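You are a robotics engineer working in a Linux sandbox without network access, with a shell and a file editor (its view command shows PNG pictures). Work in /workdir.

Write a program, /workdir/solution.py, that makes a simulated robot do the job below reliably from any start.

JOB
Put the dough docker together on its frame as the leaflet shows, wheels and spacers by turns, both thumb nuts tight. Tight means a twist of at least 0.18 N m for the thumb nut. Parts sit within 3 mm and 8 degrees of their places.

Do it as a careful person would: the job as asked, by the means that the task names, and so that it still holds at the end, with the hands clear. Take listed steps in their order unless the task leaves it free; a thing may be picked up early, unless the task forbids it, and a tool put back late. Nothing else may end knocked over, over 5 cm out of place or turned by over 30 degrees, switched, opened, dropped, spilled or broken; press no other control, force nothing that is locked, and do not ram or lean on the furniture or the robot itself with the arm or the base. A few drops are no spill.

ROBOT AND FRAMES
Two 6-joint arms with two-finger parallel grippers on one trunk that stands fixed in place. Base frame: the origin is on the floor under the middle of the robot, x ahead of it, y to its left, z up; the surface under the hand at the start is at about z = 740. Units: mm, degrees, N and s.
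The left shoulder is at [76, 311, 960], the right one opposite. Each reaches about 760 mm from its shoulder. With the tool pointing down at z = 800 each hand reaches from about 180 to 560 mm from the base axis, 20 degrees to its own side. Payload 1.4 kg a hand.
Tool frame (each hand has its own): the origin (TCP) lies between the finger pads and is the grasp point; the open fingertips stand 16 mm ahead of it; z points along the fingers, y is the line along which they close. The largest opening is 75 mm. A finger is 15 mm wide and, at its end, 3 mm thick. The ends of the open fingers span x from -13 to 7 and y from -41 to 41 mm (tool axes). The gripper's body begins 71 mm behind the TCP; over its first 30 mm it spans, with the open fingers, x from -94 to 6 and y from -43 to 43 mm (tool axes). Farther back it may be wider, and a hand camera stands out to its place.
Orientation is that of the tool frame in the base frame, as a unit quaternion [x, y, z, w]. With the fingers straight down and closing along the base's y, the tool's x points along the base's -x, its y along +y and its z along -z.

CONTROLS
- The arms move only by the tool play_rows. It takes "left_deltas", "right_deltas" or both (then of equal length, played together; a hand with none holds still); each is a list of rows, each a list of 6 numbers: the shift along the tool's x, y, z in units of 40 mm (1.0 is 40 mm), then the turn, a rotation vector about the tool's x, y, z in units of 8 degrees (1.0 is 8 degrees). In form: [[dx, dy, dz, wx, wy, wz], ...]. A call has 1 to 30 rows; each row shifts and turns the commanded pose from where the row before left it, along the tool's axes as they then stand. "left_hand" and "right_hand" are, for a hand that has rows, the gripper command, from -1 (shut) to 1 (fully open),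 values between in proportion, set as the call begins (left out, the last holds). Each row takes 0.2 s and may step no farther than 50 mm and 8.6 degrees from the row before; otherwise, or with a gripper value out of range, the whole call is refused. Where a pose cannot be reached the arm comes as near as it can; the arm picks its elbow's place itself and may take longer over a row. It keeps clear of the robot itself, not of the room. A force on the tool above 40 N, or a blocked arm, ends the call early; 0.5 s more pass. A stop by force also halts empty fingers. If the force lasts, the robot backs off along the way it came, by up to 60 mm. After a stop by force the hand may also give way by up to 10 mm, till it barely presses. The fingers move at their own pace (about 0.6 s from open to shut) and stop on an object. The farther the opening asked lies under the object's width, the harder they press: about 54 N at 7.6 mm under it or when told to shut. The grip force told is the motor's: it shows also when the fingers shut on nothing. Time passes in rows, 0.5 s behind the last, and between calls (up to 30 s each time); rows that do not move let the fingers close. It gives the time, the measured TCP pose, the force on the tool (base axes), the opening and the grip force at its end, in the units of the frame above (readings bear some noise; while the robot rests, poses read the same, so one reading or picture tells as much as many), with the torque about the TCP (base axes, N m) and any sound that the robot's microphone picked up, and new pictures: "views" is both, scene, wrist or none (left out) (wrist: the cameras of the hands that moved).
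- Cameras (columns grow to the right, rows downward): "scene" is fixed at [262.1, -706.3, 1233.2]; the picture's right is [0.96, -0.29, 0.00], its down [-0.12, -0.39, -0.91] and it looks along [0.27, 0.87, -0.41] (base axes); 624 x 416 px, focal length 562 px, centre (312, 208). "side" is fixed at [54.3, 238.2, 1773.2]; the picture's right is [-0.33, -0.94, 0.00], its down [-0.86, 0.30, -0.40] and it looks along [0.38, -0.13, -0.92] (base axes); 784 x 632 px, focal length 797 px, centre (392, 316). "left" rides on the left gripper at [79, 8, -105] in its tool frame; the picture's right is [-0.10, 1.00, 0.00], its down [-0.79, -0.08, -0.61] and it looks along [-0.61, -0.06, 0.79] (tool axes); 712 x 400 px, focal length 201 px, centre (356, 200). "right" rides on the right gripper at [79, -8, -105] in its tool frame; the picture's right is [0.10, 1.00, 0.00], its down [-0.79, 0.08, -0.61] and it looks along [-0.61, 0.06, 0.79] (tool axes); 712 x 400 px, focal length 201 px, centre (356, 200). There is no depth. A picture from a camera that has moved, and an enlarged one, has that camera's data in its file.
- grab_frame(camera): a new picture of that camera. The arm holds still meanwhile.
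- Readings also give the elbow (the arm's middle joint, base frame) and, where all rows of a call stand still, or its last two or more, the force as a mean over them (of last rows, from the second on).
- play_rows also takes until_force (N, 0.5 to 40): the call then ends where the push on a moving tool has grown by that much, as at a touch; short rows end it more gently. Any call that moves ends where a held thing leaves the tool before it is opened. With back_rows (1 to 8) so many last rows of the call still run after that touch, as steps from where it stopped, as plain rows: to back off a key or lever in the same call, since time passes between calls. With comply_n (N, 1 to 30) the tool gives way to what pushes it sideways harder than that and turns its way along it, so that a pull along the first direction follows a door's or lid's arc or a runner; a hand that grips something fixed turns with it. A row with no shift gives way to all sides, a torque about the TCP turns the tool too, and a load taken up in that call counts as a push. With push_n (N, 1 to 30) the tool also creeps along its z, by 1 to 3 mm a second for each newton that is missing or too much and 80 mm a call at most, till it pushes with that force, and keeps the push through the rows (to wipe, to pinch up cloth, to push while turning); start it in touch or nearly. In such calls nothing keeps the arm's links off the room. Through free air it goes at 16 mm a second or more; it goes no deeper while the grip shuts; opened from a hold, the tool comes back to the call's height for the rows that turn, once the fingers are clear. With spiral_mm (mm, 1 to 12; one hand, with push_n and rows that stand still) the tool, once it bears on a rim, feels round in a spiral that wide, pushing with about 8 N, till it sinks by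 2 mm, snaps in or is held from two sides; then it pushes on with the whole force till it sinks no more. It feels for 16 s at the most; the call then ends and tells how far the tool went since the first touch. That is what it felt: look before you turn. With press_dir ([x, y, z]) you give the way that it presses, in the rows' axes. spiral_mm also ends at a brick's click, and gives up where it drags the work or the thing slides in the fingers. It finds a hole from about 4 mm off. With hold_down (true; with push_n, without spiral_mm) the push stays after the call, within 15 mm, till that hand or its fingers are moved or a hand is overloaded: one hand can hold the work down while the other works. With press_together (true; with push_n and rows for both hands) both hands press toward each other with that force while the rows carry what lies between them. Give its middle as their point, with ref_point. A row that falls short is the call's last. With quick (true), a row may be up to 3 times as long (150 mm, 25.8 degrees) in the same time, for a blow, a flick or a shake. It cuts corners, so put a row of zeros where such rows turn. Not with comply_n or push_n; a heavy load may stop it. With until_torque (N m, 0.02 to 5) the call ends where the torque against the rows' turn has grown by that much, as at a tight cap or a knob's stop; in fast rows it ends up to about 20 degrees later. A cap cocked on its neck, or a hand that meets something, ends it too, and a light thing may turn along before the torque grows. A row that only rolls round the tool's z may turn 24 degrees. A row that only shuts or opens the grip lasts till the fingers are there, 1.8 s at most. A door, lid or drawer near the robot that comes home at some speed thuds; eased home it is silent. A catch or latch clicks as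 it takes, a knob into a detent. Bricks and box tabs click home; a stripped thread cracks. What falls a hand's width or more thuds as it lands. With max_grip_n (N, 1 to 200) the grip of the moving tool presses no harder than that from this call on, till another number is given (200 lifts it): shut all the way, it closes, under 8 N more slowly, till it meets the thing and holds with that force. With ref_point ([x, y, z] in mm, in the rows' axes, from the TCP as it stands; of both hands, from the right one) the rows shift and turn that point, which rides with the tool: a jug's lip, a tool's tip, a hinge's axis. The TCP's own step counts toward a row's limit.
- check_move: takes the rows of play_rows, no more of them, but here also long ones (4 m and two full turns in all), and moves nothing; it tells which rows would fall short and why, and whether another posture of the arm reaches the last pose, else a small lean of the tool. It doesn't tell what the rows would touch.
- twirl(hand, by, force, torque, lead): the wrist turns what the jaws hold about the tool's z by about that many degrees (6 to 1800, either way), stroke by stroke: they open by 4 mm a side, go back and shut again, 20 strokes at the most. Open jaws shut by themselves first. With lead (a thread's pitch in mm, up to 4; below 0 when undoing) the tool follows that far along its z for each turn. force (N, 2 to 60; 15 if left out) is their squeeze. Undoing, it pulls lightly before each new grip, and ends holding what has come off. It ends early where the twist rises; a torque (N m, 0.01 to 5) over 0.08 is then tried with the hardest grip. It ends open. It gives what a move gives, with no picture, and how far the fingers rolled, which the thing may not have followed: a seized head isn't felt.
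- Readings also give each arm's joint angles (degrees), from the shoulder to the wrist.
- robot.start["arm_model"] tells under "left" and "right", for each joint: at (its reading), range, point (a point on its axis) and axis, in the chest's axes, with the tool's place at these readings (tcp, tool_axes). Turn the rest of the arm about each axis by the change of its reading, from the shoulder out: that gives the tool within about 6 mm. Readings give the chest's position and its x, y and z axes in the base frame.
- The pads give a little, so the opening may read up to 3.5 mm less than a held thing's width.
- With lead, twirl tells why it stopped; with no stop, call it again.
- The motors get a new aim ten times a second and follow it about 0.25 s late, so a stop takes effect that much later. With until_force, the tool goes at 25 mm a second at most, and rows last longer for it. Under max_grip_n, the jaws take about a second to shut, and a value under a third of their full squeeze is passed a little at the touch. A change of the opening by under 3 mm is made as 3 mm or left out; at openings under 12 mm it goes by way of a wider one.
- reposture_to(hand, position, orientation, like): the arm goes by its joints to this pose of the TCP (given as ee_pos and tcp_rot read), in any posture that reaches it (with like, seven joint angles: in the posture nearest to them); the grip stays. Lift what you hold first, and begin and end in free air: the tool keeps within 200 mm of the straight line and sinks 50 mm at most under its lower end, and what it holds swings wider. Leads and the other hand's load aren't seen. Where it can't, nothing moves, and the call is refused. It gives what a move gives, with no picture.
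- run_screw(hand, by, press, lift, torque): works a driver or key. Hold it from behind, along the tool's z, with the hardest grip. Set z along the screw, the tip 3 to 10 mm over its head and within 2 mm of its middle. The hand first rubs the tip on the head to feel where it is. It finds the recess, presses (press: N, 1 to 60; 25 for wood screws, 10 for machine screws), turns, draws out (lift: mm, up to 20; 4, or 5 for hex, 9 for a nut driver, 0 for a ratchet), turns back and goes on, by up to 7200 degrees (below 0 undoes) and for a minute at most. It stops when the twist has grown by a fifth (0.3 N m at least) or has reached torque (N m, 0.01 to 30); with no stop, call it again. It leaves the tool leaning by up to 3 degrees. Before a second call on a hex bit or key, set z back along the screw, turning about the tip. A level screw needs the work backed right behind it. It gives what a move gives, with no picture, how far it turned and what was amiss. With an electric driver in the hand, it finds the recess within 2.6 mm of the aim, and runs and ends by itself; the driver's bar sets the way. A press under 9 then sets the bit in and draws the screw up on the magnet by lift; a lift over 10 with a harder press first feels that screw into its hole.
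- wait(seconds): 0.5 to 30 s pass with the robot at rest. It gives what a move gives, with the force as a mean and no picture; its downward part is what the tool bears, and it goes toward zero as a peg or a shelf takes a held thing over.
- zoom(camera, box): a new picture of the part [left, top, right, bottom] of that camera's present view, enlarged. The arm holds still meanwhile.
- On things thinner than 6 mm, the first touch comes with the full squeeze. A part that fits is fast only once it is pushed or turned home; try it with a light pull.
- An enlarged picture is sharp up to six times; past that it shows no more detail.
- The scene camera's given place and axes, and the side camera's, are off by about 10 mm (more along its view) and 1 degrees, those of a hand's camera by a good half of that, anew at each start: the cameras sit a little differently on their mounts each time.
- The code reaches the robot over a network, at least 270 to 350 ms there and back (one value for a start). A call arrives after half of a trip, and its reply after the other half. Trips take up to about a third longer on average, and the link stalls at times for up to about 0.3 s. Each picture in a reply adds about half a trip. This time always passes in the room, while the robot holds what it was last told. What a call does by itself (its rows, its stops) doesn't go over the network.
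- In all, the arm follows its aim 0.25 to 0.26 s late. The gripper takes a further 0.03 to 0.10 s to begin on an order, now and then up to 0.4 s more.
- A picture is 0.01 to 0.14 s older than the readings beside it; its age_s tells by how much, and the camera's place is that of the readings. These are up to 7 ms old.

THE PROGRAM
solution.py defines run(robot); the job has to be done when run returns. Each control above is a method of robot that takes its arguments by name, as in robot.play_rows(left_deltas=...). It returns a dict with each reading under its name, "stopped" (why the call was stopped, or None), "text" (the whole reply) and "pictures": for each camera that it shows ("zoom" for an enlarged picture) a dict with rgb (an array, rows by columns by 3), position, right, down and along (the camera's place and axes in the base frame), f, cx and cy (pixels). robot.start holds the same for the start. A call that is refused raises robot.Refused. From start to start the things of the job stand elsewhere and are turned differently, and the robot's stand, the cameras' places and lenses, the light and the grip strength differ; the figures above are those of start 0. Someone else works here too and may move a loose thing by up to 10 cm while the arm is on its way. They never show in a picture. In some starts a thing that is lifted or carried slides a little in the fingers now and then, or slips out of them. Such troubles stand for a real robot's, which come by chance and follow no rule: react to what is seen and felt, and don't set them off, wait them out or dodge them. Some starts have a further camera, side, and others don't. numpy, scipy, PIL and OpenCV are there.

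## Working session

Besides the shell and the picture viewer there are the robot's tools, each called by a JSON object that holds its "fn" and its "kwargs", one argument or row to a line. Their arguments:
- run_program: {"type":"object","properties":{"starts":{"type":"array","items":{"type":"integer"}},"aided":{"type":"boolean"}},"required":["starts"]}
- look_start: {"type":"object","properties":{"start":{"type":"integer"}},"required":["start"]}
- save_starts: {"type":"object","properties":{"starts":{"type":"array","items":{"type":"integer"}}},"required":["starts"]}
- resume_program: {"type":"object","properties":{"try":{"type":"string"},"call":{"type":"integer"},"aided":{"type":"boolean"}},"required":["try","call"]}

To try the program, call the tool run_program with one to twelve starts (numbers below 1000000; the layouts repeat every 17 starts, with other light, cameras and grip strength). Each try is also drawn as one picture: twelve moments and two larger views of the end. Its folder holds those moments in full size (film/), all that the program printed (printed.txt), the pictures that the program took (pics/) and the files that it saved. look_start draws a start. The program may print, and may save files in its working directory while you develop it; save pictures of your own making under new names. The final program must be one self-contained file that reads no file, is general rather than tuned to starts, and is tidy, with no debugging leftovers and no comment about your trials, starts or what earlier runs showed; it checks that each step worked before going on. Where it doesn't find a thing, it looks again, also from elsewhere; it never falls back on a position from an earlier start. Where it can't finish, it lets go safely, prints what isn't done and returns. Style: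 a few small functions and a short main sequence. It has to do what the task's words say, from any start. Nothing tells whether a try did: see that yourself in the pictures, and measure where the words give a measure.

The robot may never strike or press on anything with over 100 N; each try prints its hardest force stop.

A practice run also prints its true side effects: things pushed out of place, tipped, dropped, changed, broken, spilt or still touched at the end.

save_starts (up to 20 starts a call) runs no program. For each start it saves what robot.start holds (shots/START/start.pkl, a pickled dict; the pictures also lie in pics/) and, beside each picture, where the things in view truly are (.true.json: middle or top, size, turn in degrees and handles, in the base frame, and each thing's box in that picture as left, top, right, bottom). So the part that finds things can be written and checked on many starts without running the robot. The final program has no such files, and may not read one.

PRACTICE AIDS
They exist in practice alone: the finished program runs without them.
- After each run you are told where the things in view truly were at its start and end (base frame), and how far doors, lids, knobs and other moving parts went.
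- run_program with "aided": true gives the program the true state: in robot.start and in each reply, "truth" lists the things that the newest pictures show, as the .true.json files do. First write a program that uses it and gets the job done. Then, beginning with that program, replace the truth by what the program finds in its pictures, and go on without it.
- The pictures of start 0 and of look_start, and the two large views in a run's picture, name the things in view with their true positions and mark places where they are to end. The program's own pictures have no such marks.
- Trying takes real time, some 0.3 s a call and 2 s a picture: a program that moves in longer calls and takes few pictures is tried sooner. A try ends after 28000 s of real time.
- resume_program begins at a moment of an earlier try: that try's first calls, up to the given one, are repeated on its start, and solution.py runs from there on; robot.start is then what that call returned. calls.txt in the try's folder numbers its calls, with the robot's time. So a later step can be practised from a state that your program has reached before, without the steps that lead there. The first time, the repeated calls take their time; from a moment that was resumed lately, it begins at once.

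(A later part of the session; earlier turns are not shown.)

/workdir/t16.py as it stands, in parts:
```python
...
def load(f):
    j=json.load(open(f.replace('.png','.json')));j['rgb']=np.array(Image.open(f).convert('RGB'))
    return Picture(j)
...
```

```bash
cd /workdir; cat src/dev.py src/e_calib.py src/f_kinds.py
```

```text
import pickle,time
from PIL import Image
np.set_printoptions(precision=2,suppress=True,linewidth=200)
def DBG(*a):
    with open('log.txt','a') as f: print(*[('%.2f'%x if isinstance(x,(float,np.floating)) else x) for x in a],file=f)
def truth(robot,word,reply=None):
    return [t for t in (reply or robot.start)['truth'] if word in t['name']]
def fixed_zoom(robot,cam,c,half,name=None):
    p=Picture(robot.start['pictures'][cam]);u=p.project(apply(inv(p.read_pose),corners(pose(p=c),half)))
    size=p.size*np.clip((np.ptp(u,axis=0)/p.size).max(),1/6,1);k=np.clip((u.min(0)+u.max(0)-size)/2,0,p.size-size)
    r=robot.zoom(camera=cam,box=np.r_[k,k+size].tolist())
    if name:Image.fromarray(r['pictures']['zoom']['rgb']).save(name+'.png')
    return r
def draw(pic,T,model,scale=1,im=None,col=(255,0,255)):
    if im is None: im=cv2.resize(pic.rgb.astype(np.uint8),None,fx=scale,fy=scale,interpolation=cv2.INTER_CUBIC)
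    u,n=contour(pic,T,model(inv(T)[:3,3]))
    for p in u[pic.shows(u)]:cv2.circle(im,tuple(np.round(((p+.5)*scale-.5)*16).astype(int)),10,col,-1,cv2.LINE_AA,4)
    return im
def save(pic,name): Image.fromarray(pic if isinstance(pic,np.ndarray) else pic.rgb.astype(np.uint8)).save(name+'.png')
def keep(pic): 
    d=dict(pic.__dict__);d['rgb']=pic.rgb.astype(np.uint8);return d
def revive(d):
    p=Picture.__new__(Picture);p.__dict__.update(d);p.rgb=d['rgb'].astype(np.float32);p.__dict__.setdefault('free',np.pad(np.ones(p.size[::-1]-8,np.uint8),4));return p
def dump_state(arms,nest,name='state.pkl'):
    pickle.dump(dict(nest=nest,arms={a.side:{k:(keep(v) if k=='lens' else v) for k,v in a.__dict__.items() if k not in('robot','reply')} for a in arms}),open(name,'wb'))


class Spy:
    """counts calls, keeps the last truth"""
    def __init__(s,r,n=0): s.r=r;s.start=r.start;s.Refused=r.Refused;s.last=r.start;s.n=n;s.t=0
    def __getattr__(s,k):
        def f(**kw):
            x=getattr(s.r,k)(**kw);s.n+=1;s.t=x.get('time',s.t)
            if x.get('truth'):s.last=x
            if x.get('stopped'):DBG('  STOPPED',k,x['stopped'])
            for l in x['text'].split('\n'):
                if 'sound' in l.lower() or 'heard' in l.lower():DBG('  SOUND',l)
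            return x
        return f
def CHECKPOINT(bench,name):
    r=bench.arms[0].robot
    d=dict(n=r.n,nest=bench.nest,busy=bench.busy and bench.busy.side,things=[(t.kind.name,t.pose,t.loose) for t in bench.things],
           arms={a.side:{k:(keep(v) if k=='lens' else v) for k,v in a.__dict__.items() if k not in('robot','reply')} for a in bench.arms})
    pickle.dump(d,open(f'cp_{name}.pkl','wb'));DBG('CHECKPOINT',name,'call',r.n,'time',r.t)
def RESTORE(path,robot=None):
    d=pickle.load(open(path,'rb'));arms=[];robot=robot and Spy(robot,d['n'])
    for side,v in d['arms'].items():
        a=Arm.__new__(Arm);a.__dict__.update(v);a.lens=revive(a.lens);a.robot=robot;arms.append(a)
        if robot and side+'_ee_pos' in robot.start:a.take(robot.start)
    b=Bench(arms,d['nest']);K={k.name:k for k in [NEST,BOARD,LEAFLET]+PARTS}
    b.things=[Thing(K[n],T,l) for n,T,l in d['things']];b.busy=next((a for a in arms if a.side==d['busy']),None)
    return b
def SHOW(picture,T,outline,name):
    SHOW.n=getattr(SHOW,'n',0)+1
    im=draw(picture,inv(picture.pose)@T,outline) if T is not None else picture.rgb.astype(np.uint8)
    Image.fromarray(im[::-1,::-1].copy()).save(f'v{SHOW.n:03d}_{name}.jpg',quality=88)


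# ---------------------------------------------------------------- calibration

# Views of the nest: towards it and sideways (mm), height above it, heading and tilt (degrees).
CALIBRATION_VIEWS = [(-130, 0, 200, 0, 20), (-140, 90, 150, -35, 22), (-150, 0, 80, 0, 18), (-190, 0, 130, 0, 42),
                     (-140, -90, 150, 35, 22), (-80, -40, 170, 0, 24), (-130, 40, 120, 10, 35)]


def sight_nest(arm, nest, doubt):
    """A picture with the nest's pose in it, or None; doubt is how far off it may look (radians)."""
    picture = arm.look(corners(shifted(nest, 10 * Z), np.array([45, 75, 25]) + 150 * doubt))
    T = slide(nest_outline, picture, inv(picture.pose) @ nest, picture.f * doubt)
    for reaches in ((20, 14, 9, 5), (9, 5, 3, 3)):
        T, share, information = fit(nest_outline, picture, T, [30, 30, 30, 0.2, 0.2, 0.2], reaches)
    return (arm, picture, T, information) if share > 0.6 else None


def sight_fingers(arm):
    """The tool's pose in the camera, from the outline of the open fingers; or None."""
    picture = arm.look(apply(arm.pose, [(x, y, z) for y in (-62, 62) for x, z in ((25, 20), (-25, -25))]), True)
    outline, nominal, fits = finger_outline(arm.opening), inv(arm.nominal_mount), []
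    for depth in (0, -6, 6, -12, 12):
        T = shifted(nominal, depth * Z)
        T[:3, 3] = slide(lambda eye: outline, picture, T, 0.1 * picture.f)[:3, 3]
        fits.append(fit(lambda eye: outline, picture, T, np.repeat([8, 0.008], 3), (20, 14, 9, 5, 3, 3)))
    T, share, _ = max(fits, key=lambda result: result[1])
    DBG('fingers', [round(f[1], 2) for f in fits], twist(inv(arm.nominal_mount) @ inv(T))[:3])
    return T if share > 0.7 else None


def adjust(arms, nest, sightings, fingers):
    """Finds the joint offsets, the cameras' mounts and the nest's place that agree best with all views."""
    slack = np.diag(np.repeat([0.7, 0.15 * DEG], 3) ** 2)
    scales = [np.linalg.cholesky(inv(inv(information) + slack)).T for *_, information in sightings]

    def unpack(x):
        place = shifted(nest @ pose(rot(x[2] * Z)), [x[0], x[1], 0])
        return place, {arm: (part[:6], arm.nominal_mount @ untwist(part[6:]))
                       for arm, part in zip(arms, x[3:].reshape(-1, 12))}

    def misfit(x):
        place, own = unpack(x)
        views = [scale @ twist(inv(arm.forward(picture.joints + own[arm][0]) @ own[arm][1] @ T) @ place)
                 for (arm, picture, T, _), scale in zip(sightings, scales)]
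        tips = [twist(inv(T) @ inv(own[arm][1])) / np.repeat([0.15, 0.01], 3) for arm, T in fingers]
        return np.concatenate(views + tips + [x / spread])

    spread = np.r_[50, 50, 0.1, np.tile(np.repeat([0.02, 0.04, 5, 0.01], [1, 5, 3, 3]), len(arms))]
    result = least_squares(misfit, 0 * spread, x_scale=spread, loss='soft_l1', f_scale=2, max_nfev=15)
    place, own = unpack(result.x)
    for arm in arms:
        arm.offsets, arm.mount = own[arm]
    DBG('calib', result.x[:3], [np.degrees(a.offsets) for a in arms], 'rms', result.fun[:6 * len(sightings)].std())
    return place


def calibrate(arms, nest):
    """Looks at the nest from several sides with each arm; returns its exact place."""
    sightings, fingers = [], []
    for arm in arms:
        azimuth = arm.azimuth(nest[:3, 3])
        own = []
        for ahead, aside, up, heading, tilt in CALIBRATION_VIEWS:
            spot = nest[:3, 3] + rot(azimuth * Z) @ [ahead, aside, up]
            arm.swing(pointing(spot, azimuth + heading * DEG, tilt * DEG), opening=75)
            if arm not in dict(fingers) and (T := sight_fingers(arm)) is not None:
                fingers.append((arm, T))
            if sighting := sight_nest(arm, nest, 0.05 if own else 0.17):
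                own.append(sighting)
                if len(own) == 1:
                    nest = adjust(arms, nest, sightings + own, fingers)
        if len(own) < 4 or arm not in dict(fingers):
            raise Trouble(f'the {arm.side} arm could not be calibrated')
        sightings += own
        nest = adjust(arms, nest, sightings, fingers)
        park(arm)
    return nest


def park(arm):
    azimuth = np.sign(arm.base[1]) * 12 * DEG
    arm.travel(pointing(arm.base + rot(azimuth * Z) @ [230, 0, 990], azimuth, 10 * DEG))


# ---------------------------------------------------------------- the kinds of things

PAD = np.array([-1.5, 0, 7])        # the middle of the fingers' pads, in the tool's axes
TILTS = (-28, -15, 0, 15, 25, 32, 38, 43, 47, 51)
ALL_ROUND = range(0, 360, 45)


@dataclass(eq=False)
class Kind:
    name: str
    count: int
    outline: object
    colour: tuple               # how much lighter, browner and greener than the table it is
    patch: float                # the radius of a patch of this colour
    solids: list
    guesses: np.ndarray         # ways in which it may be found lying at the origin
    turn: tuple                 # how far it may be turned from these, about its own axes
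    spins: np.ndarray = None    # turns about its own axes that leave it the same
    holds: np.ndarray = None    # poses of the tool in its own axes
    rests: np.ndarray = None    # ways in which it may be set down at the origin
    width: float = 0            # between the fingers
    mouth: float = 0            # the height of its hole's lower end
    squeeze: float = 25

    def __post_init__(self):
        self.hull = np.vstack([solid.points() for solid in self.solids])
        self.radius, self.opening = norm(self.hull, axis=1).max(), self.width + 9


@dataclass(eq=False)
class Thing:
    kind: Kind
    pose: np.ndarray
    loose: bool = True

    @property
    def place(self):
        return self.pose[:3, 3]

    @property
    def solids(self):
        return [solid.placed(self.pose) for solid in self.kind.solids]

    @property
    def hull(self):
        return apply(self.pose, self.kind.hull)


def pinches(place, headings, tilts=TILTS):
    """Poses of the tool with a pad on either side of a place, the pads' lowest corners at its height."""
    heading, tilt = (a.ravel() * DEG for a in np.meshgrid(headings, tilts))
    pads = place + np.outer(6.5 * (abs(np.sin(tilt)) + np.cos(tilt)), Z)
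    return pointing(pads, heading, tilt) @ pose(p=-PAD)


def lying(height, yaws=(0,), roll=0):
    """Poses at this height over the origin, rolled about x and then turned about z (degrees)."""
    return pose(rot(np.outer(yaws, DEG * Z)) @ rot(roll * DEG * X), height * Z)


NEST = Kind(
    'frame', 1, nest_outline, (0.2, 0.45, 0), 60, guesses=lying(NEST_HEIGHT, (0, -12, 12)), turn=(0.1, 0.1, 0.2),
    solids=[block(-9.5 * Z, (40, 71, 9.5)), block(-17 * Z, (12, 95, 2)),
            block((0, ROD_Y, 54), (4, 54)), block((0, POST_Y, 54), (4, 4, 54))])
BOARD = Kind(
    'board', 1, board_outline, (0.1, 0.5, 0), 100, guesses=lying(10, (0, -12, 12, -24, 24)), turn=(0.002, 0.002, 0.2),
    solids=[block(-5 * Z, (95, 100, 5)), block((58, -16, 16), (13, 6, 17)), block((55, 70, 9), (4, 4, 9)),
            block((-50, 26, 4), (21, 4, 5)), block((-50, 74, 4), (21, 4, 5))])
LEAFLET = Kind(
    'leaflet', 1, leaflet_outline, (0.5, 0, 0), 100, guesses=lying(0, (0, -6, 6)), turn=(0.003, 0.01, 0.1),
    solids=[block((1, 0, 149), (2, 210, 148)).placed(LEANING), block((150, 0, 20), (110, 210, 20))])
WHEEL = Kind(
    'wheel', 4, wheel_outline, (0.65, 0, 0), 20, [Solid((17, 6)), Solid((27.5, 2.5))],
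    guesses=lying(6, (0, 12, 24)), turn=(0.05, 0.05, 0.3),
    spins=spins(10), holds=pinches(0.5 * Z, (0, -8, 8)), rests=lying(6, (0, 18)), width=34, mouth=-6)
SPACER = Kind(
    'spacer', 3, spacer_outline, (-0.55, -0.1, 0.45), 10, [Solid((9.5, 6))],
    guesses=np.vstack([lying(6), lying(9.5, range(0, 180, 30), 90)]), turn=(0.08, 0.08, 0.1), spins=spins(24),
    holds=pinches(-4.5 * Z, [0]), rests=np.vstack([lying(6), lying(9.5, ALL_ROUND, 25)]), width=19, mouth=-6)
NUT = Kind(
    'thumb nut', 2, nut_outline, (-1.1, 0, 0), 14, [Solid((14, 5.5)), block(-7.5 * Z, (8, 2))],
    guesses=np.vstack([lying(9.5, (0, 15, 30)), lying(14, ALL_ROUND, 50), lying(14, ALL_ROUND, 90),
                       lying(5.5, (0, 22), 180)]), turn=(0.2, 0.2, 0.3),
    spins=spins(8), holds=pinches(-6.5 * Z, (0, 15, 30)), width=28, mouth=-9.5,
    rests=np.vstack([lying(9.5), lying(12, ALL_ROUND[::2], 24), lying(14, ALL_ROUND[::2], 90)]))
PLATE = Kind(
    'side plate', 1, plate_outline, (0.35, 0, 0), 20, [Solid((13, 39, 2.5))],
    guesses=lying(21.5, (0, -15, 15, -30, 30, -50, 50, -70, 70, 90)), turn=(0.03, 0.03, 0.2),
    spins=spins(2), holds=np.vstack([pinches(z * Z, [90], TILTS[2:]) for z in (-7, -2)]),
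    rests=lying(2.5, range(0, 180, 30)), width=26, mouth=-2.5, squeeze=40)
HANDLE = Kind(
    'handle', 1, handle_outline, (-0.55, -0.1, 0.5), 26,
    [Solid((9.1, 9.1, 44.5)), Solid((11.3, 55), pose(rot(90 * DEG * Y), 64 * X))],
    guesses=lying(14, range(0, 360, 20), 90) @ pose(p=-35 * X), turn=(0.1, 0.2, 0.1), spins=spins(2, X),
    holds=inv(lying(0, roll=90)) @ np.vstack([
        pinches((62, 0, -8.5), (0, 180), (0, 8, 16, -8, -16, -28, 25, 33, 40, 47)), pinches((0, -27, -7), (-90, 90))]),
    rests=lying(11.3, range(0, 360, 30), 90) @ pose(p=-45 * X), width=22.6, mouth=-44.5, squeeze=45)
PARTS = [HANDLE, WHEEL, SPACER, NUT, PLATE]
ROUND = [WHEEL, SPACER, NUT]

# The leaflet's steps: each part and its seat in the nest's axes.
STEPS = [((WHEEL, SPACER)[k % 2], pose(p=(0, ROD_Y, 9 + 12 * k))) for k in range(7)] + [
    (HANDLE, pose(rot(-90 * DEG * Z), (0, POST_Y, 44.5))), (PLATE, pose(p=91.5 * Z)),
    (NUT, pose(p=(0, ROD_Y, 103.5))), (NUT, pose(p=(0, POST_Y, 103.5)))]
```

```bash
cd /workdir; cat src/g_see.py src/h_plan.py exp10.py t18.py build.sh
```

```text
# ---------------------------------------------------------------- finding and measuring things

# Views of the bench: azimuth towards the arm's own side (degrees), reach and height (mm), tilt (degrees).
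SURVEY_VIEWS = [(-25, 250, 1040, 22), (-12, 430, 1000, 24), (-12, 230, 1030, 0), (14, 330, 1020, 20),
                (-38, 430, 1000, 18), (-20, 480, 1040, 5)]


def view_bench(arm, view):
    azimuth, reach, height, tilt = view
    azimuth *= np.sign(arm.base[1]) * DEG
    arm.travel(pointing(arm.base + rot(azimuth * Z) @ [reach, 0, height], azimuth, tilt * DEG), opening=75)
    return arm.look()


def patches(picture, kind, low, high):
    """Places on the table between two corners that stand out in the kind's colour, the clearest first."""
    step = 3.0
    grid = np.stack(np.meshgrid(*(np.arange(a, b, step) for a, b in zip(low, high)), [TABLE + 12]), -1)[:, :, 0]
    pixels = picture.project(apply(inv(picture.pose), grid))
    seen, colours = picture.shows(pixels), np.log(picture.sample(pixels) + 8) @ np.transpose([LIGHT, WOOD, GREEN])
    table = np.median(colours[seen & (colours[..., 1] <= np.median(colours[seen, 1]))], 0)
    likeness = np.exp(-np.square((colours - table - kind.colour) / (0.55, 0.27, 0.25)).sum(-1))

    def mean(radius):
        total, weight = (ndimage.gaussian_filter(a * seen, radius / step) for a in (likeness, 1.0))
        return total / (weight + 0.05)

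    score = (mean(0.55 * kind.patch) - mean(1.5 * kind.patch)) * seen
    peaks = (score == ndimage.maximum_filter(score, int(2.5 * kind.patch / step))) & (score > 0.1)
    return list(grid[peaks][np.argsort(-score[peaks])] - 12 * Z)


def match(picture, outline, guess, doubt, turn, screens=()):
    """Fits an outline that may lie this far from the guess (mm, radians), behind these solids.

    Returns its pose and the share of it that was found.
    """
    screens = [solid.placed(inv(guess)) for solid in screens if solid.distance(guess[:3, 3]) < 120]

    def model(eye):
        return clear_of(screens, outline(eye), eye, behind=-1)

    T = inv(picture.pose) @ guess
    T[:3, 3] = slide(model, picture, T, picture.f * doubt / norm(T[:3, 3]))[:3, 3]
    sigma = np.r_[np.full(3, 3 + doubt / 2), np.broadcast_to(turn, 3)]
    T, _, _ = fit(model, picture, T, sigma, (14, 9, 6))
    T, share, _ = fit(model, picture, T, sigma, (5, 3, 3))
    return picture.pose @ T, share


def identify(picture, kind, spot, doubt, screens=(), last=None):
    """The pose of a thing that lies near a spot as it last did or in one of its usual ways; or None."""
    best, most = None, 0.55
    for guess in [last] * (last is not None) + list(shifted(kind.guesses, spot)):
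        T, share = match(picture, kind.outline, guess, doubt, kind.turn, screens)
        if share > most + 0.02 and -25 < apply(T, kind.hull)[:, 2].min() - TABLE < 45:
            best, most = T, share
        if most > 0.82:
            break
    if best is not None and kind in (WHEEL, SPACER, PLATE) and best[2, 2] < -0.3:
        best = best @ spins(2, X)[1]
    DBG('  identify', kind.name, spot[:2], most, None if best is None else best[:3, 3])
    SHOW(picture, best, kind.outline, 'id_' + kind.name[:5])
    return best


def close_up(arm, kind, T, doubt):
    return arm.look(np.vstack([apply(shifted(T, d), kind.hull) for d in corners(np.eye(4), (doubt + 3,) * 3)]))


def measure(arm, kind, T, doubt=4, screens=()):
    """The pose of a thing that is close to where it is expected."""
    picture = close_up(arm, kind, T, doubt)
    seen, share = match(picture, lambda eye: toneless(kind.outline(eye)), T, doubt, (0.04, 0.04, 0.06), screens)
    DBG('  measure', kind.name, share, (seen - T)[:3, 3], np.degrees(twist(inv(T) @ seen)[3:]))
    SHOW(picture, seen, kind.outline, 'm_' + kind.name[:5])
    if share < 0.5:
        raise Trouble(f'the {kind.name} is not where it should be')
    return seen


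def find_nest(arms):
    for view in SURVEY_VIEWS:
        for arm in arms:
            for spot in patches(view_bench(arm, view), NEST, (250, -350), (750, 350))[:3]:
                picture = arm.look(corners(pose(p=spot), (90, 130, 40)))
                if (T := identify(picture, NEST, spot, 50)) is not None:
                    return pose(rot(bearing(T[:3, 0]) * Z), [*T[:2, 3], TABLE + NEST_HEIGHT])
            park(arm)
    raise Trouble('the frame was not found')


class Bench:
    """What is known of the things on the table."""

    def __init__(self, arms, nest):
        self.arms, self.nest, self.things = arms, nest, [Thing(NEST, nest, loose=False)]
        self.low, self.high = (225, nest[1, 3] - 295), nest[:2, 3] + (280, 510)
        self.bounds = [block(at(nest, (0, -710, 0)), (600, 400, 12)), block(at(nest, (0, 745, 0)), (600, 200, 600)),
                       block((0, 0, 500), (150, 600, 340))]       # the next job's tray, the wall, the robot
        self.busy, self.failed = None, []       # the arm at work, and poses of the tool that did no good

    def of(self, kind):
        return [thing for thing in self.things if thing.kind is kind]

    def solids(self, but=None):
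        return self.bounds + [solid for thing in self.things if thing is not but for solid in thing.solids]

    def screens(self, but=None):
        """The solids that may stand in the way of a view."""
        return [solid for thing in self.things if thing is not but and thing.kind is not BOARD
                for solid in thing.solids]

    def use(self, arm):
        """Gets the other arm out of the way."""
        if self.busy not in (None, arm):
            park(self.busy)
        self.busy = arm

    def grounded(self, kind, T, way=Z, most=7):
        """The pose moved along the way, by the small error that would leave a thing in the air or in the table."""
        hull = apply(T, kind.hull)
        board = [solid for thing in self.of(BOARD) for solid in thing.solids if kind in PARTS]
        gap = min(hull[:, 2].min() - TABLE, clearance(board, hull))
        return shifted(T, -np.clip(gap, -most, most) * way / way[2])

    def candidates(self, picture, kind):
        """Where a thing of this kind may lie, and how far from there."""
        if kind is LEAFLET:
            return [(at(self.nest, (200, 0, -NEST_HEIGHT)), 110)]
        for thing in self.things:
            for solid in thing.solids * (thing.kind is not BOARD):
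                picture.hide(apply(inv(picture.pose), solid.points()))
        spots = patches(picture, kind, self.low, self.high)[:kind.count - len(self.of(kind)) + 2]
        return [(spot, 6 + 0.4 * kind.radius) for spot in spots]

    def survey(self, kinds):
        """Looks from one place after another until all things of these kinds are known."""
        for arm, view in [(arm, view) for half in (SURVEY_VIEWS[:3], SURVEY_VIEWS[3:]) for arm in self.arms
                          for view in half]:
            missing = [kind for kind in kinds if len(self.of(kind)) < kind.count]
            if not missing:
                return
            self.use(arm)
            picture = view_bench(arm, view)
            DBG('view', arm.side, view, [k.name for k in missing])
            for kind in missing:
                for spot, doubt in self.candidates(picture, kind):
                    if len(self.of(kind)) < kind.count:
                        self.inspect(arm, kind, spot, doubt)

    def inspect(self, arm, kind, spot, doubt):
        picture = arm.look(corners(pose(p=spot + 10 * Z), np.array([1, 1, 0.4]) * (kind.radius + doubt)))
        T = identify(picture, kind, spot, doubt, self.screens())
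        if T is not None and all(norm(T[:3, 3] - thing.place) > 15 for thing in self.of(kind)):
            T = self.grounded(kind, T, (picture.pose - T)[:3, 3], 15)
            self.things.append(Thing(kind, T, loose=kind in PARTS))

    def revise(self, arm, thing):
        """Looks anew at a thing and its close neighbours, and returns its pose as this arm sees it."""
        picture = close_up(arm, thing.kind, thing.pose, 22)
        seen = identify(picture, thing.kind, thing.place * [1, 1, 0] + TABLE * Z, 22, self.screens(thing), thing.pose)
        if seen is None:
            self.things.remove(thing)
            raise Trouble(f'a {thing.kind.name} is no longer where it was')
        thing.pose = self.grounded(thing.kind, seen)
        for other in self.things:
            if other is not thing and (other.loose or other.kind is BOARD) and clearance(other.solids, thing.hull) < 30:
                T, share = match(close_up(arm, other.kind, other.pose, 14), other.kind.outline, other.pose, 14,
                                 np.minimum(other.kind.turn, 0.04), self.screens(other))
                DBG('  neighbour', other.kind.name, share, (T - other.pose)[:3, 3])
                if share > 0.5:
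                    other.pose = self.grounded(other.kind, T)
        return seen


# ---------------------------------------------------------------- choosing an arm and a hold

DETOUR = 2.5        # what it costs to set a part down on the way and take it anew


@dataclass
class Plan:
    cost: float
    thing: Thing
    arm: Arm
    spin: np.ndarray
    hold: np.ndarray
    rest: np.ndarray        # where the part is set down on the way, or None


def hand_costs(bench, arm, thing, tools, rise=20):
    """How awkward each of these poses of the tool is, and this far above it; infinite where it can't be had."""
    room = np.minimum(arm.room(tools), arm.room(shifted(tools, rise * Z)) + 1.5 * DEG)
    fits = (room > 2 * DEG) & (at(tools, arm.wrist)[..., 1] * np.sign(arm.base[1]) > -140)
    points, margins = hand_points(thing.kind.opening)
    costs = np.full(room.shape, np.inf)
    for index in np.array_split(np.argwhere(fits), 1 + fits.sum() // 40):
        index = tuple(index.T)
        clouds = apply(tools[index], points)
        near = [solid for solid in bench.solids(thing) if (solid.distance(tools[index][:, :3, 3]) < 260).any()]
        gap = np.minimum(clearance(near, clouds, margins), (clouds[..., 2] - TABLE - margins).min(-1))
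        costs[index] = np.where(gap > 0, 8 * DEG / room[index] + 4 / (gap + 0.5), np.inf)
    return costs


def hold_costs(bench, thing, poses):
    """For each arm, pose of the thing on the table, spin and hold."""
    tools = (poses[:, None] @ thing.kind.spins)[:, :, None] @ thing.kind.holds
    return np.array([hand_costs(bench, arm, thing, tools) for arm in bench.arms])


def seat_options(bench, kind, seat, step=12):
    """The part's seat in all the turns that will do, and how far the studs' tips lie above its mouth there."""
    turns = spins(360 // step) if kind in ROUND else kind.spins
    return bench.nest @ seat @ turns, STUD_TOP - seat[2, 3] - kind.mouth


def seat_costs(bench, thing, seat):
    """For each arm and hold. The camera has to see the part's mouth over the stud."""
    kind = thing.kind
    seats, depth = seat_options(bench, kind, seat, 24)
    gap = max(3, depth - 50) if kind in ROUND else 3
    tools = shifted(seats, gap * Z)[:, None] @ kind.holds
    costs = np.array([hand_costs(bench, arm, thing, tools, depth - gap + 10).min(0) for arm in bench.arms])
    if kind is HANDLE:
        return np.where((kind.holds[:, 0, 0] < -0.9) & (abs(kind.holds[:, 2, 1]) > 0.9), costs, np.inf)
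    tilt = np.arcsin(-kind.holds[:, 2, 0]) / DEG
    return costs + np.square((tilt - 36) / 15) + (kind is PLATE) * (kind.holds[:, 2, 3] > 8)


def open_spots(bench, thing, count=4):
    """Places on the table, well apart, with the most room round them."""
    grid = np.array([(x, y, TABLE) for x in range(300, 471, 20) for y in bench.nest[1, 3] + np.arange(-200, 421, 20)])
    room, spots = np.minimum(clearance(bench.solids(thing), grid[:, None] + 6 * Z), 110), []
    room -= abs(grid[:, 0] - 380) / 10 + abs(grid[:, 1]) / 20
    for _ in range(count):
        spots.append(grid[np.argmax(room)])
        room[norm(grid - spots[-1], axis=1) < 100] = -np.inf
    return np.array(spots)


def detours(bench, thing, seating):
    """For each arm and hold: what it costs to get on by way of the table, and where to set the part down."""
    kind = thing.kind
    rests = (pose(p=open_spots(bench, thing))[:, None] @ kind.rests).reshape(-1, 4, 4)
    room = clearance(bench.solids(thing), apply(rests, kind.hull))
    rests, room = rests[room > 8], room[room > 8]
    lies = np.array([pose(p=[*T[:2, 3], TABLE - kind.mouth]) if 0.7 < T[2, 2] < 0.99 else T for T in rests])
    put = hold_costs(bench, thing, shifted(rests, 2 * Z)).min(2)
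    take, onward = hold_costs(bench, thing, lies).min(2), seating
    for _ in range(2):
        ways = put + ((take + onward[:, None]).min((0, 2)) + DETOUR + 12 / room + (lies != rests).any((1, 2)))[:, None]
        onward = np.minimum(seating, ways.min(1))
    return ways.min(1), rests[ways.argmin(1)]


def plan(bench, thing, seat, aside=False):
    """The best way to take a part, to its seat or, with aside or if that is better, to a rest on the table."""
    kind = thing.kind
    taking = hold_costs(bench, thing, thing.pose[None])[:, 0]
    for tool in bench.failed:
        tools = thing.pose @ kind.spins[:, None] @ kind.holds
        taking += 3 * (norm(twist(inv(tool) @ tools) / np.repeat([25, 20 * DEG], 3), axis=-1) < 1)
    if clearance(bench.solids(thing), thing.hull + 9 * Z) < -2:
        taking += np.inf
    seating = seat_costs(bench, thing, seat)
    onward, rests = seating + (np.inf if aside else 0), None
    if np.isfinite(taking.min()) and (taking + onward[:, None]).min() > taking.min() + seating.min() + DETOUR + 2:
        by_table, rests = detours(bench, thing, seating)
        direct, onward = onward <= by_table, np.minimum(onward, by_table)
    costs = taking + onward[:, None]
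    a, s, h = np.unravel_index(np.argmin(costs), costs.shape)
    rest = None if rests is None or direct[a, h] else rests[a, h]
    return Plan(costs[a, s, h], thing, bench.arms[a], kind.spins[s], kind.holds[h], rest)


def run(robot):
    robot=Spy(robot)
    arms=[Arm(robot,h) for h in('left','right')]
    for a in arms:park(a)
    nest=find_nest(arms);DBG('nest',nest[:3,3],robot.t)
    nest=calibrate(arms,nest);DBG('nest',nest[:3,3],robot.t)
    bench=Bench(arms,nest);bench.survey([LEAFLET,BOARD]+PARTS)
    for t in bench.things:DBG(t.kind.name,t.place,np.degrees(np.arccos(t.pose[2,2])),np.degrees(bearing(t.pose[:3,0])))
    CHECKPOINT(bench,'survey')
    print([ (k.name,len(bench.of(k))) for k in [LEAFLET,BOARD]+PARTS if len(bench.of(k))!=k.count],robot.t,time.process_time())
from t10 import *
import sys
def describe(b,p):
    if not np.isfinite(p.cost):return '%s@%d,%d INF'%(p.thing.kind.name[:2],*p.thing.place[:2])
    G=p.thing.pose@p.spin@p.hold;z=G[:3,2];x=-G[:3,0]
    return '%s@%d,%d %s c%.1f t%d h%d%s'%(p.thing.kind.name[:2],*p.thing.place[:2],p.arm.side[0],p.cost,np.degrees(np.arcsin(-G[2,0])),np.degrees(wrap(bearing(np.cross(G[:3,1],Z))-p.arm.azimuth(G[:3,3]))),'' if p.rest is None else ' ->%d,%d y%d T%d'%(*p.rest[:2,3],np.degrees(bearing(p.rest[:3,0])),np.degrees(np.arccos(p.rest[2,2]))))
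if __name__=='__main__':
  for f in sorted(glob.glob(f'runs/{sys.argv[1]}/cp_survey.pkl')):
    b=RESTORE(f);out=[];t0=time.time()
    for kind,seat in STEPS:
        loose=[t for t in b.of(kind) if t.loose]
        if not loose:out.append('missing');continue
        for k in range(3):
            p=min((plan(b,t,seat) for t in loose),key=lambda p:p.cost);out.append(describe(b,p))
            if p.rest is None:break
            p.thing.pose=p.rest if not .7<p.rest[2,2]<.99 else pose(p=[*p.rest[:2,3],740-kind.mouth])
        p.thing.pose=b.nest@seat;p.thing.loose=False
    print(f.split('/')[1],' | '.join(out),'%.0fs'%(time.time()-t0),flush=True)
#!/bin/bash
# usage: build.sh extra.py...
cat src/[a-c]_*.py src/dev.py src/[d-y]_*.py "$@" > solution.py; python3 -m py_compile solution.py
```

```bash
cd /workdir; cat explib.py exp7.py exp8.py | head -330
```

```text
PICS=[]
def locate(arm,model,P,doubt,size,phases=(0,),name=None,sig=(.05,.05,.3),p=None):
    p=p or arm.look(corners(pose(p=P[:3,3]),[size+doubt,size+doubt,10]));best=(-1,None)
    for ph in phases:
        T=inv(p.pose)@P@(pose(rot(ph*DEG*Z)) if np.isscalar(ph) else ph)
        T=slide(model,p,T,p.f*doubt/T[2,3])
        for rs in((20,14,9),(9,5,3,3)):T,sh,_=fit(model,p,T,[8,8,8,*sig],rs)
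        if sh>=best[0]:best=(sh,T)
    if name:save(draw(p,best[1],model)[::-1,::-1].copy(),name);PICS.append(dict(name=name,pic=keep(p),T=best[1]))
    return p.pose@best[1],best[0]
def low_corner(t): return 5*np.sin(t)+13.5*np.cos(t)
def frame_outline(eye): return np.vstack([nest_outline(eye),stud_outline(eye,ROD_Y),stud_outline(eye,POST_Y)])
def local_nest(arm,nest,name=None,model=frame_outline):
    p=arm.look(corners(shifted(nest,90*Z),[10,35,25]))
    T,sh,_=fit(model,p,inv(p.pose)@nest,[3,3,3,.006,.006,.006],(12,9,7,5,3,3))
    if name:save(draw(p,T,model)[::-1,::-1].copy(),name);PICS.append(dict(name=name,pic=keep(p),T=T))
    return p.pose@T,sh
def ft(a): return np.array(a.reply[a.side+'_ft_force']),np.array(a.reply[a.side+'_wrist_torque']),a.reply['stopped'],[l for l in a.reply['text'].split('\n') if 'sound' in l.lower()]
def run(robot):
    F=np.array(truth(robot,'frame')[0]['centre'])
    l,a=arms=[Arm(robot,h) for h in('left','right')]
    for b in arms:park(b)
    nest=calibrate([a],pose(p=[F[0],F[1],759]));dump_state(arms,nest);off=nest[:3,3]-np.r_[F[:2],759]
    t=38*DEG;model=nut_outline
    c=min((np.array(x['centre']) for x in truth(robot,'nut')),key=lambda c:norm(c-[300,-50,746]))+off+2*Z
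    az=a.azimuth(c);a.swing(pointing(c+[0,0,170],az,t),opening=42);a.move(pointing(c+[0,0,50],az,t));DBG('miss',a.miss)
    P,sh=locate(a,model,pose(p=c),15,15,(0,15,30),'n0');DBG('nut',P[:3,3],sh)
    if sh<.5:
        DBG('moved');return
    grasp=lambda P:pointing(P[:3,3]+rot(az*Z)@[-6,0,low_corner(t)-6.5],az,t)
    G=grasp(P);a.move(shifted(G,20*Z));DBG('miss',a.miss);a.move(shifted(G,10*Z));DBG('miss',a.miss)
    P,sh=locate(a,model,P,5,15,name='n1');DBG('nut',P[:3,3],sh)
    G=grasp(P);a.move(G,mm=3);DBG('miss',a.miss)
    a.grip(0,6,max_grip_n=25);DBG('width',a.opening,a.reply['right_grasp_force'])
    held=inv(a.pose)@P;a.move(shifted(a.pose,40*Z),mm=15)
    W,sh=locate(a,model,a.pose@held,5,15,(0,15,30),'n2',(.1,.1,.3));DBG('in hand',sh,W[:3,3]-(a.pose@held)[:3,3],np.degrees(turn_onto((a.pose@held)[:3,2],W[:3,2])),a.opening)
    held=inv(a.pose)@W;a.move(shifted(a.pose,130*Z))
    y=POST_Y;tip=at(nest,[0,y,STUD_TOP]);az=a.azimuth(tip)
    R=pointing(tip,az,t)@held;R=turned(R,turn_onto(R[:3,2],Z),R[:3,3])
    goal=lambda up,h:pose(rot(h*Z)@R[:3,:3],tip+[0,0,9.1+up])@inv(held)
    hs=np.arange(-120,121,5)*DEG;ok=[h for h in hs if min(a.room(goal(u,h)) for u in(-15,10))>6*DEG];DBG('range',np.degrees([min(ok),max(ok)]))
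    h0,h1=min(max(ok),50*DEG),max(min(ok),-50*DEG)
    a.swing(goal(30,h0));DBG('miss',a.miss);a.move(goal(14,h0));DBG('miss',a.miss);a.move(goal(7,h0));DBG('miss',a.miss)
    N,sh=local_nest(a,nest,'s0');DBG('local',sh,at(N,[0,y,STUD_TOP])-tip);tip=at(N,[0,y,STUD_TOP])
    W,sh=locate(a,model,a.pose@held,4,15,name='n3');DBG('hover',sh,W[:3,3]-(a.pose@held)[:3,3],np.degrees(turn_onto(Z,W[:3,2])));held=inv(a.pose)@W
    R=turned(W,turn_onto(W[:3,2],Z),W[:3,3]);R=pose(rot(-h0*Z))@R
    e=lambda:(a.pose@held)[:3,3]-tip-9.1*Z
    for up in(3,0,-2,-4,-6):
        a.move(goal(up,h0),mm=2,free=up>0);DBG('down',up,e(),*ft(a));fixed_zoom(robot,'scene',tip,30,f'd{up}')
        if e()[2]-up>2.2:break
    z=e()[2]
    for k in range(14):
        if k:a.grip(0,6,max_grip_n=25)
        DBG('shut',k,a.opening,e(),*ft(a))
        for j,(u,v) in enumerate(((h0,(h0+h1)/2),((h0+h1)/2,h1))):
            a.play([goal(z-2,h) for h in np.linspace(u,v,8)[1:]],free=False);DBG('  turn',e(),*ft(a))
        fixed_zoom(robot,'scene',tip,30,f'k{k:02}a')
        a.grip(40,3);DBG('  open',e(),*ft(a))
        a.play([goal(z,h) for h in np.linspace(h1,h0,15)[1:]]);DBG('  back',e(),a.miss)
        fixed_zoom(robot,'scene',tip,30,f'k{k:02}b')
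        N,sh0=local_nest(a,nest,f'k{k:02}s');tip=at(N,[0,y,STUD_TOP])
        W,sh=locate(a,model,pose(p=tip+(9.1+z)*Z),4,15,(0,15,30),name=f'k{k:02}n');z=W[2,3]-tip[2]-9.1
        DBG('  nut',sh0,sh,W[:3,3]-tip-9.1*Z,np.degrees(turn_onto(Z,W[:3,2])),'phase',np.degrees(wrap(bearing(W[:3,0]),45*DEG)))
        if sh<.4 or abs(z)>16:break
        a.move(goal(z,h0))
    a.move(shifted(a.pose,70*Z),mm=10);park(a);pickle.dump(PICS,open('log.pkl','wb'))
class Spy:
    def __init__(s,r): s.r=r;s.start=r.start;s.Refused=r.Refused;s.last=None
    def __getattr__(s,k):
        def f(**kw):
            x=getattr(s.r,k)(**kw)
            if x.get('truth'):s.last=x
            return x
        return f
def run(robot):
    robot=Spy(robot)
    F=np.array(truth(robot,'frame')[0]['centre'])
    l,a=arms=[Arm(robot,h) for h in('left','right')]
    for b in arms:park(b)
    nest=calibrate([a],pose(p=[F[0],F[1],759]));dump_state(arms,nest);off=nest[:3,3]-np.r_[F[:2],759]
    t=38*DEG;model=nut_outline
    c=min((np.array(x['centre']) for x in truth(robot,'nut')),key=lambda c:norm(c-[300,-50,746]))+off+2*Z
    az=a.azimuth(c);a.swing(pointing(c+[0,0,170],az,t),opening=42);a.move(pointing(c+[0,0,50],az,t))
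    P,sh=locate(a,model,pose(p=c),15,15,(0,15,30),'n0');DBG('nut',P[:3,3],sh)
    if sh<.5:
        DBG('moved');return
    grasp=lambda P:pointing(P[:3,3]+rot(az*Z)@[-6,0,low_corner(t)-6],az,t)
    G=grasp(P);a.move(shifted(G,20*Z));a.move(shifted(G,10*Z))
    P,sh=locate(a,model,P,5,15,name='n1');DBG('nut',P[:3,3],sh)
    G=grasp(P);a.move(G,mm=3);DBG('miss',a.miss)
    a.grip(0,6,max_grip_n=25);DBG('width',a.opening,a.reply['right_grasp_force'])
    held=inv(a.pose)@P;a.move(shifted(a.pose,40*Z),mm=15)
    W,sh=locate(a,model,a.pose@held,5,15,(0,15,30),'n2',(.1,.1,.3));DBG('in hand',sh,W[:3,3]-(a.pose@held)[:3,3],np.degrees(turn_onto((a.pose@held)[:3,2],W[:3,2])),a.opening)
    held=inv(a.pose)@W;a.move(shifted(a.pose,130*Z))
    y=POST_Y;tip=at(nest,[0,y,STUD_TOP]);az=a.azimuth(tip)
    R=pointing(tip,az,t)@held;R=turned(R,turn_onto(R[:3,2],Z),R[:3,3]);A=rot(az*Z)
    goal=lambda up,d=np.zeros(3):pose(R[:3,:3],tip+A@d+[0,0,9.1+up])@inv(held)
    e=lambda:A.T@((a.pose@held)[:3,3]-tip-9.1*Z)
    def tr():
        try:
            n=min((np.array(x['centre']) for x in truth(robot,'nut',robot.last)),key=lambda c:norm(c-tip));f=truth(robot,'frame',robot.last)[0]
            return A.T@(n-np.array(f['centre'])-[0,y,56.5+7.3]),f['tilt']
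        except Exception as x:return np.full(3,np.nan),0
    a.swing(goal(30));a.move(goal(14));rng=np.random.default_rng(int(F[0]+F[1]+c[0]))
    for k in range(26):
        d=np.r_[rng.normal(0,.7,2),0]
        a.move(goal(8,d));a.move(goal(2.5,d),mm=3)
        N,sh0=local_nest(a,nest,f's{k}');new=at(N,[0,y,STUD_TOP]);t0=tr()
        W,sh=locate(a,model,a.pose@held,3,15,name=f'h{k}');dh=A.T@(W[:3,3]-(a.pose@held)[:3,3]);held=inv(a.pose)@W
        dt=A.T@(new-tip);tip=new;e0=e();PICS[-1].update(truth=t0,A=A,est=e0,tool=a.pose)
        a.move(shifted(a.goal,-(e0[2]+5)*Z),mm=1.5,free=False);e1=e()
        p=a.look(corners(shifted(nest,90*Z),[10,35,25]));t1=tr();PICS.append(dict(name=f'd{k}',pic=keep(p),truth=t1))
        if k<4:fixed_zoom(robot,'scene',tip,30,f'z{k}')
        DBG(k,'sh',sh0,sh,'dtip',dt,'dheld',dh,'est',e0,'true',t0[0],'-> est',e1,'true',*t1,'IN' if e1[2]<-2.3 else '')
        a.move(shifted(a.pose,14*Z),mm=3)
    a.move(shifted(a.pose,70*Z),mm=10);pickle.dump(PICS,open('log.pkl','wb'))
```

View /workdir/start0/pics/000_scene.png

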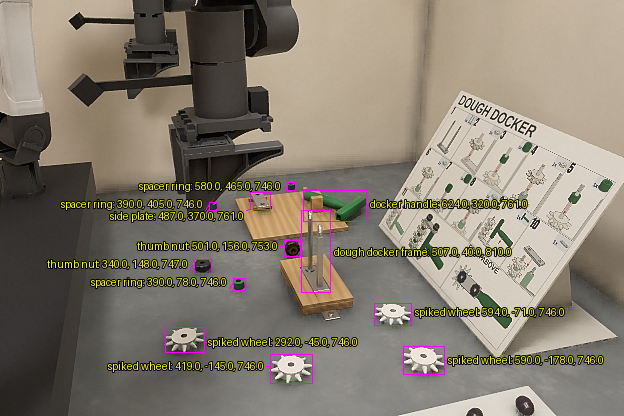

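```bash
cd /workdir; ls runs | tail -20; ls runs/012_start1 | head -30; cat runs/012_start1/log.txt | tail -22; tail -5 runs/012_start1/calls.txt | cut -c1-200; python3 -c "
import json
d=json.load(open('shots/1/pics/000_scene.true.json')) if __import__('os').path.exists('shots/1/pics/000_scene.true.json') else None
print(str(d)[:1500])"; ls shots/1 shots/1/pics
```

```text
007_start9
008_start1
008_start13
009_start11
009_start7
010_start11
010_start16
010_start7
011_start11
011_start7
012_start0
012_start1
012_start10
012_start12
012_start13
012_start14
012_start15
012_start16
012_start4
012_start9
calls.txt
cp_survey.pkl
film
film.png
log.txt
pics
printed.txt
solution.py
v001_id_frame.jpg
v002_id_frame.jpg
v003_id_leafl.jpg
v004_id_board.jpg
v005_id_handl.jpg
v006_id_wheel.jpg
v007_id_wheel.jpg
v008_id_wheel.jpg
v009_id_wheel.jpg
v010_id_space.jpg
v011_id_space.jpg
v012_id_space.jpg
v013_id_thumb.jpg
v014_id_thumb.jpg
v015_id_thumb.jpg
v016_id_side .jpg
  identify spacer [615.   257.66] 1.00 [617.8  257.87 745.37]
  identify spacer [423.    -3.34] 1.00 [426.85  -5.05 745.02]
  identify spacer [297.   -45.34] 1.00 [298.49 -47.12 744.71]
  identify thumb nut [312.   239.66] 0.76 [313.86 237.13 753.71]
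  identify thumb nut [507.   350.66] 0.55 None
  identify thumb nut [435.   254.66] 0.83 [428.92 254.1  759.46]
  identify side plate [393.   308.66] 0.94 [385.49 313.79 763.39]
frame [500.23 -62.34 759.  ] 0.00 0.06
leaflet [ 712.05 -122.56  748.1 ] 0.00 0.01
board [424.44 254.61 750.1 ] 0.05 -11.92
handle [538.98 382.7  751.26] 89.37 -110.99
wheel [ 374.6  -152.87  746.1 ] 0.35 -4.23
wheel [ 468.37 -253.19  746.09] 0.33 18.25
wheel [619.49  -2.52 746.11] 0.38 1.17
wheel [ 553.43 -250.43  746.07] 0.24 -1.55
spacer [617.04 257.86 746.02] 0.09 6.33
spacer [426.19  -4.35 746.02] 0.09 2.19
spacer [298.08 -46.03 746.04] 0.22 0.06
thumb nut [313.89 237.13 753.63] 44.66 -94.72
thumb nut [428.77 254.1  759.68] 0.65 8.48
side plate [386.24 314.03 762.09] 1.09 -12.21
CHECKPOINT survey call 60 time 66.50
56 74.4 s zoom
57 75.0 s zoom
58 76.6 s zoom
59 78.3 s zoom
60 80.1 s zoom
{'time_s': 0.0, 'things': [{'name': 'spiked wheel', 'centre': [381.0, -155.0, 746.0], 'size': [55.0, 53.0, 12.0], 'yaw': 104.0, 'tilt': 0, 'foot_top_z': [740.0, 752.0], 'box': [230, 336, 271, 360]}, {'name': 'spacer ring', 'centre': [433.0, -5.0, 746.0], 'size': [19.0, 18.0, 12.0], 'yaw': 70.0, 'tilt': 0, 'foot_top_z': [740.0, 752.0], 'box': [232, 288, 244, 300]}, {'name': 'spiked wheel', 'centre': [629.0, -4.0, 746.0], 'size': [55.0, 53.0, 12.0], 'yaw': 73.0, 'tilt': 0, 'foot_top_z': [740.0, 752.0], 'box': [325, 261, 356, 275]}, {'name': 'spacer ring', 'centre': [304.0, -47.0, 746.0], 'size': [19.0, 18.0, 12.0], 'yaw': 149.0, 'tilt': 0, 'foot_top_z': [740.0, 752.0], 'box': [160, 320, 174, 334]}, {'name': 'spiked wheel', 'centre': [477.0, -257.0, 746.0], 'size': [55.0, 53.0, 12.0], 'yaw': 18.0, 'tilt': 0, 'foot_top_z': [740.0, 752.0], 'box': [333, 352, 375, 378]}, {'name': 'spacer ring', 'centre': [624.0, 259.0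, 746.0], 'size': [19.0, 18.0, 12.0], 'yaw': 94.0, 'tilt': 0, 'foot_top_z': [740.0, 752.0], 'box': [264, 219, 273, 228]}, {'name': 'spiked wheel', 'centre': [563.0, -255.0, 746.0], 'size': [55.0, 53.0, 12.0], 'yaw': 71.0, 'tilt': 0, 'foot_top_z': [740.0, 752.0], 'box': [385, 334, 426, 357]}, {'name': 'docker handle', 'centre': [526.0, 334.0, 763.0], 'size': [128.0, 23.0, 89.0], 'yaw': -111.0, 'tilt': 90, 'foot_top_z': [738.0, 788.0], 'box': [190, 206, 232, 222]}, {'name': 'side plate', 'centre': [391.0, 314.0, 761.0], 'size': [78.0, 26.0, 5.0], 'yaw': -102.0, 'tilt': 0,
shots/1:
pics
start.pkl

shots/1/pics:
000_left.json
000_left.png
000_left.true.json
000_right.json
000_right.png
000_right.true.json
000_scene.json
000_scene.png
000_scene.true.json
000_side.json
000_side.png
000_side.true.json
```

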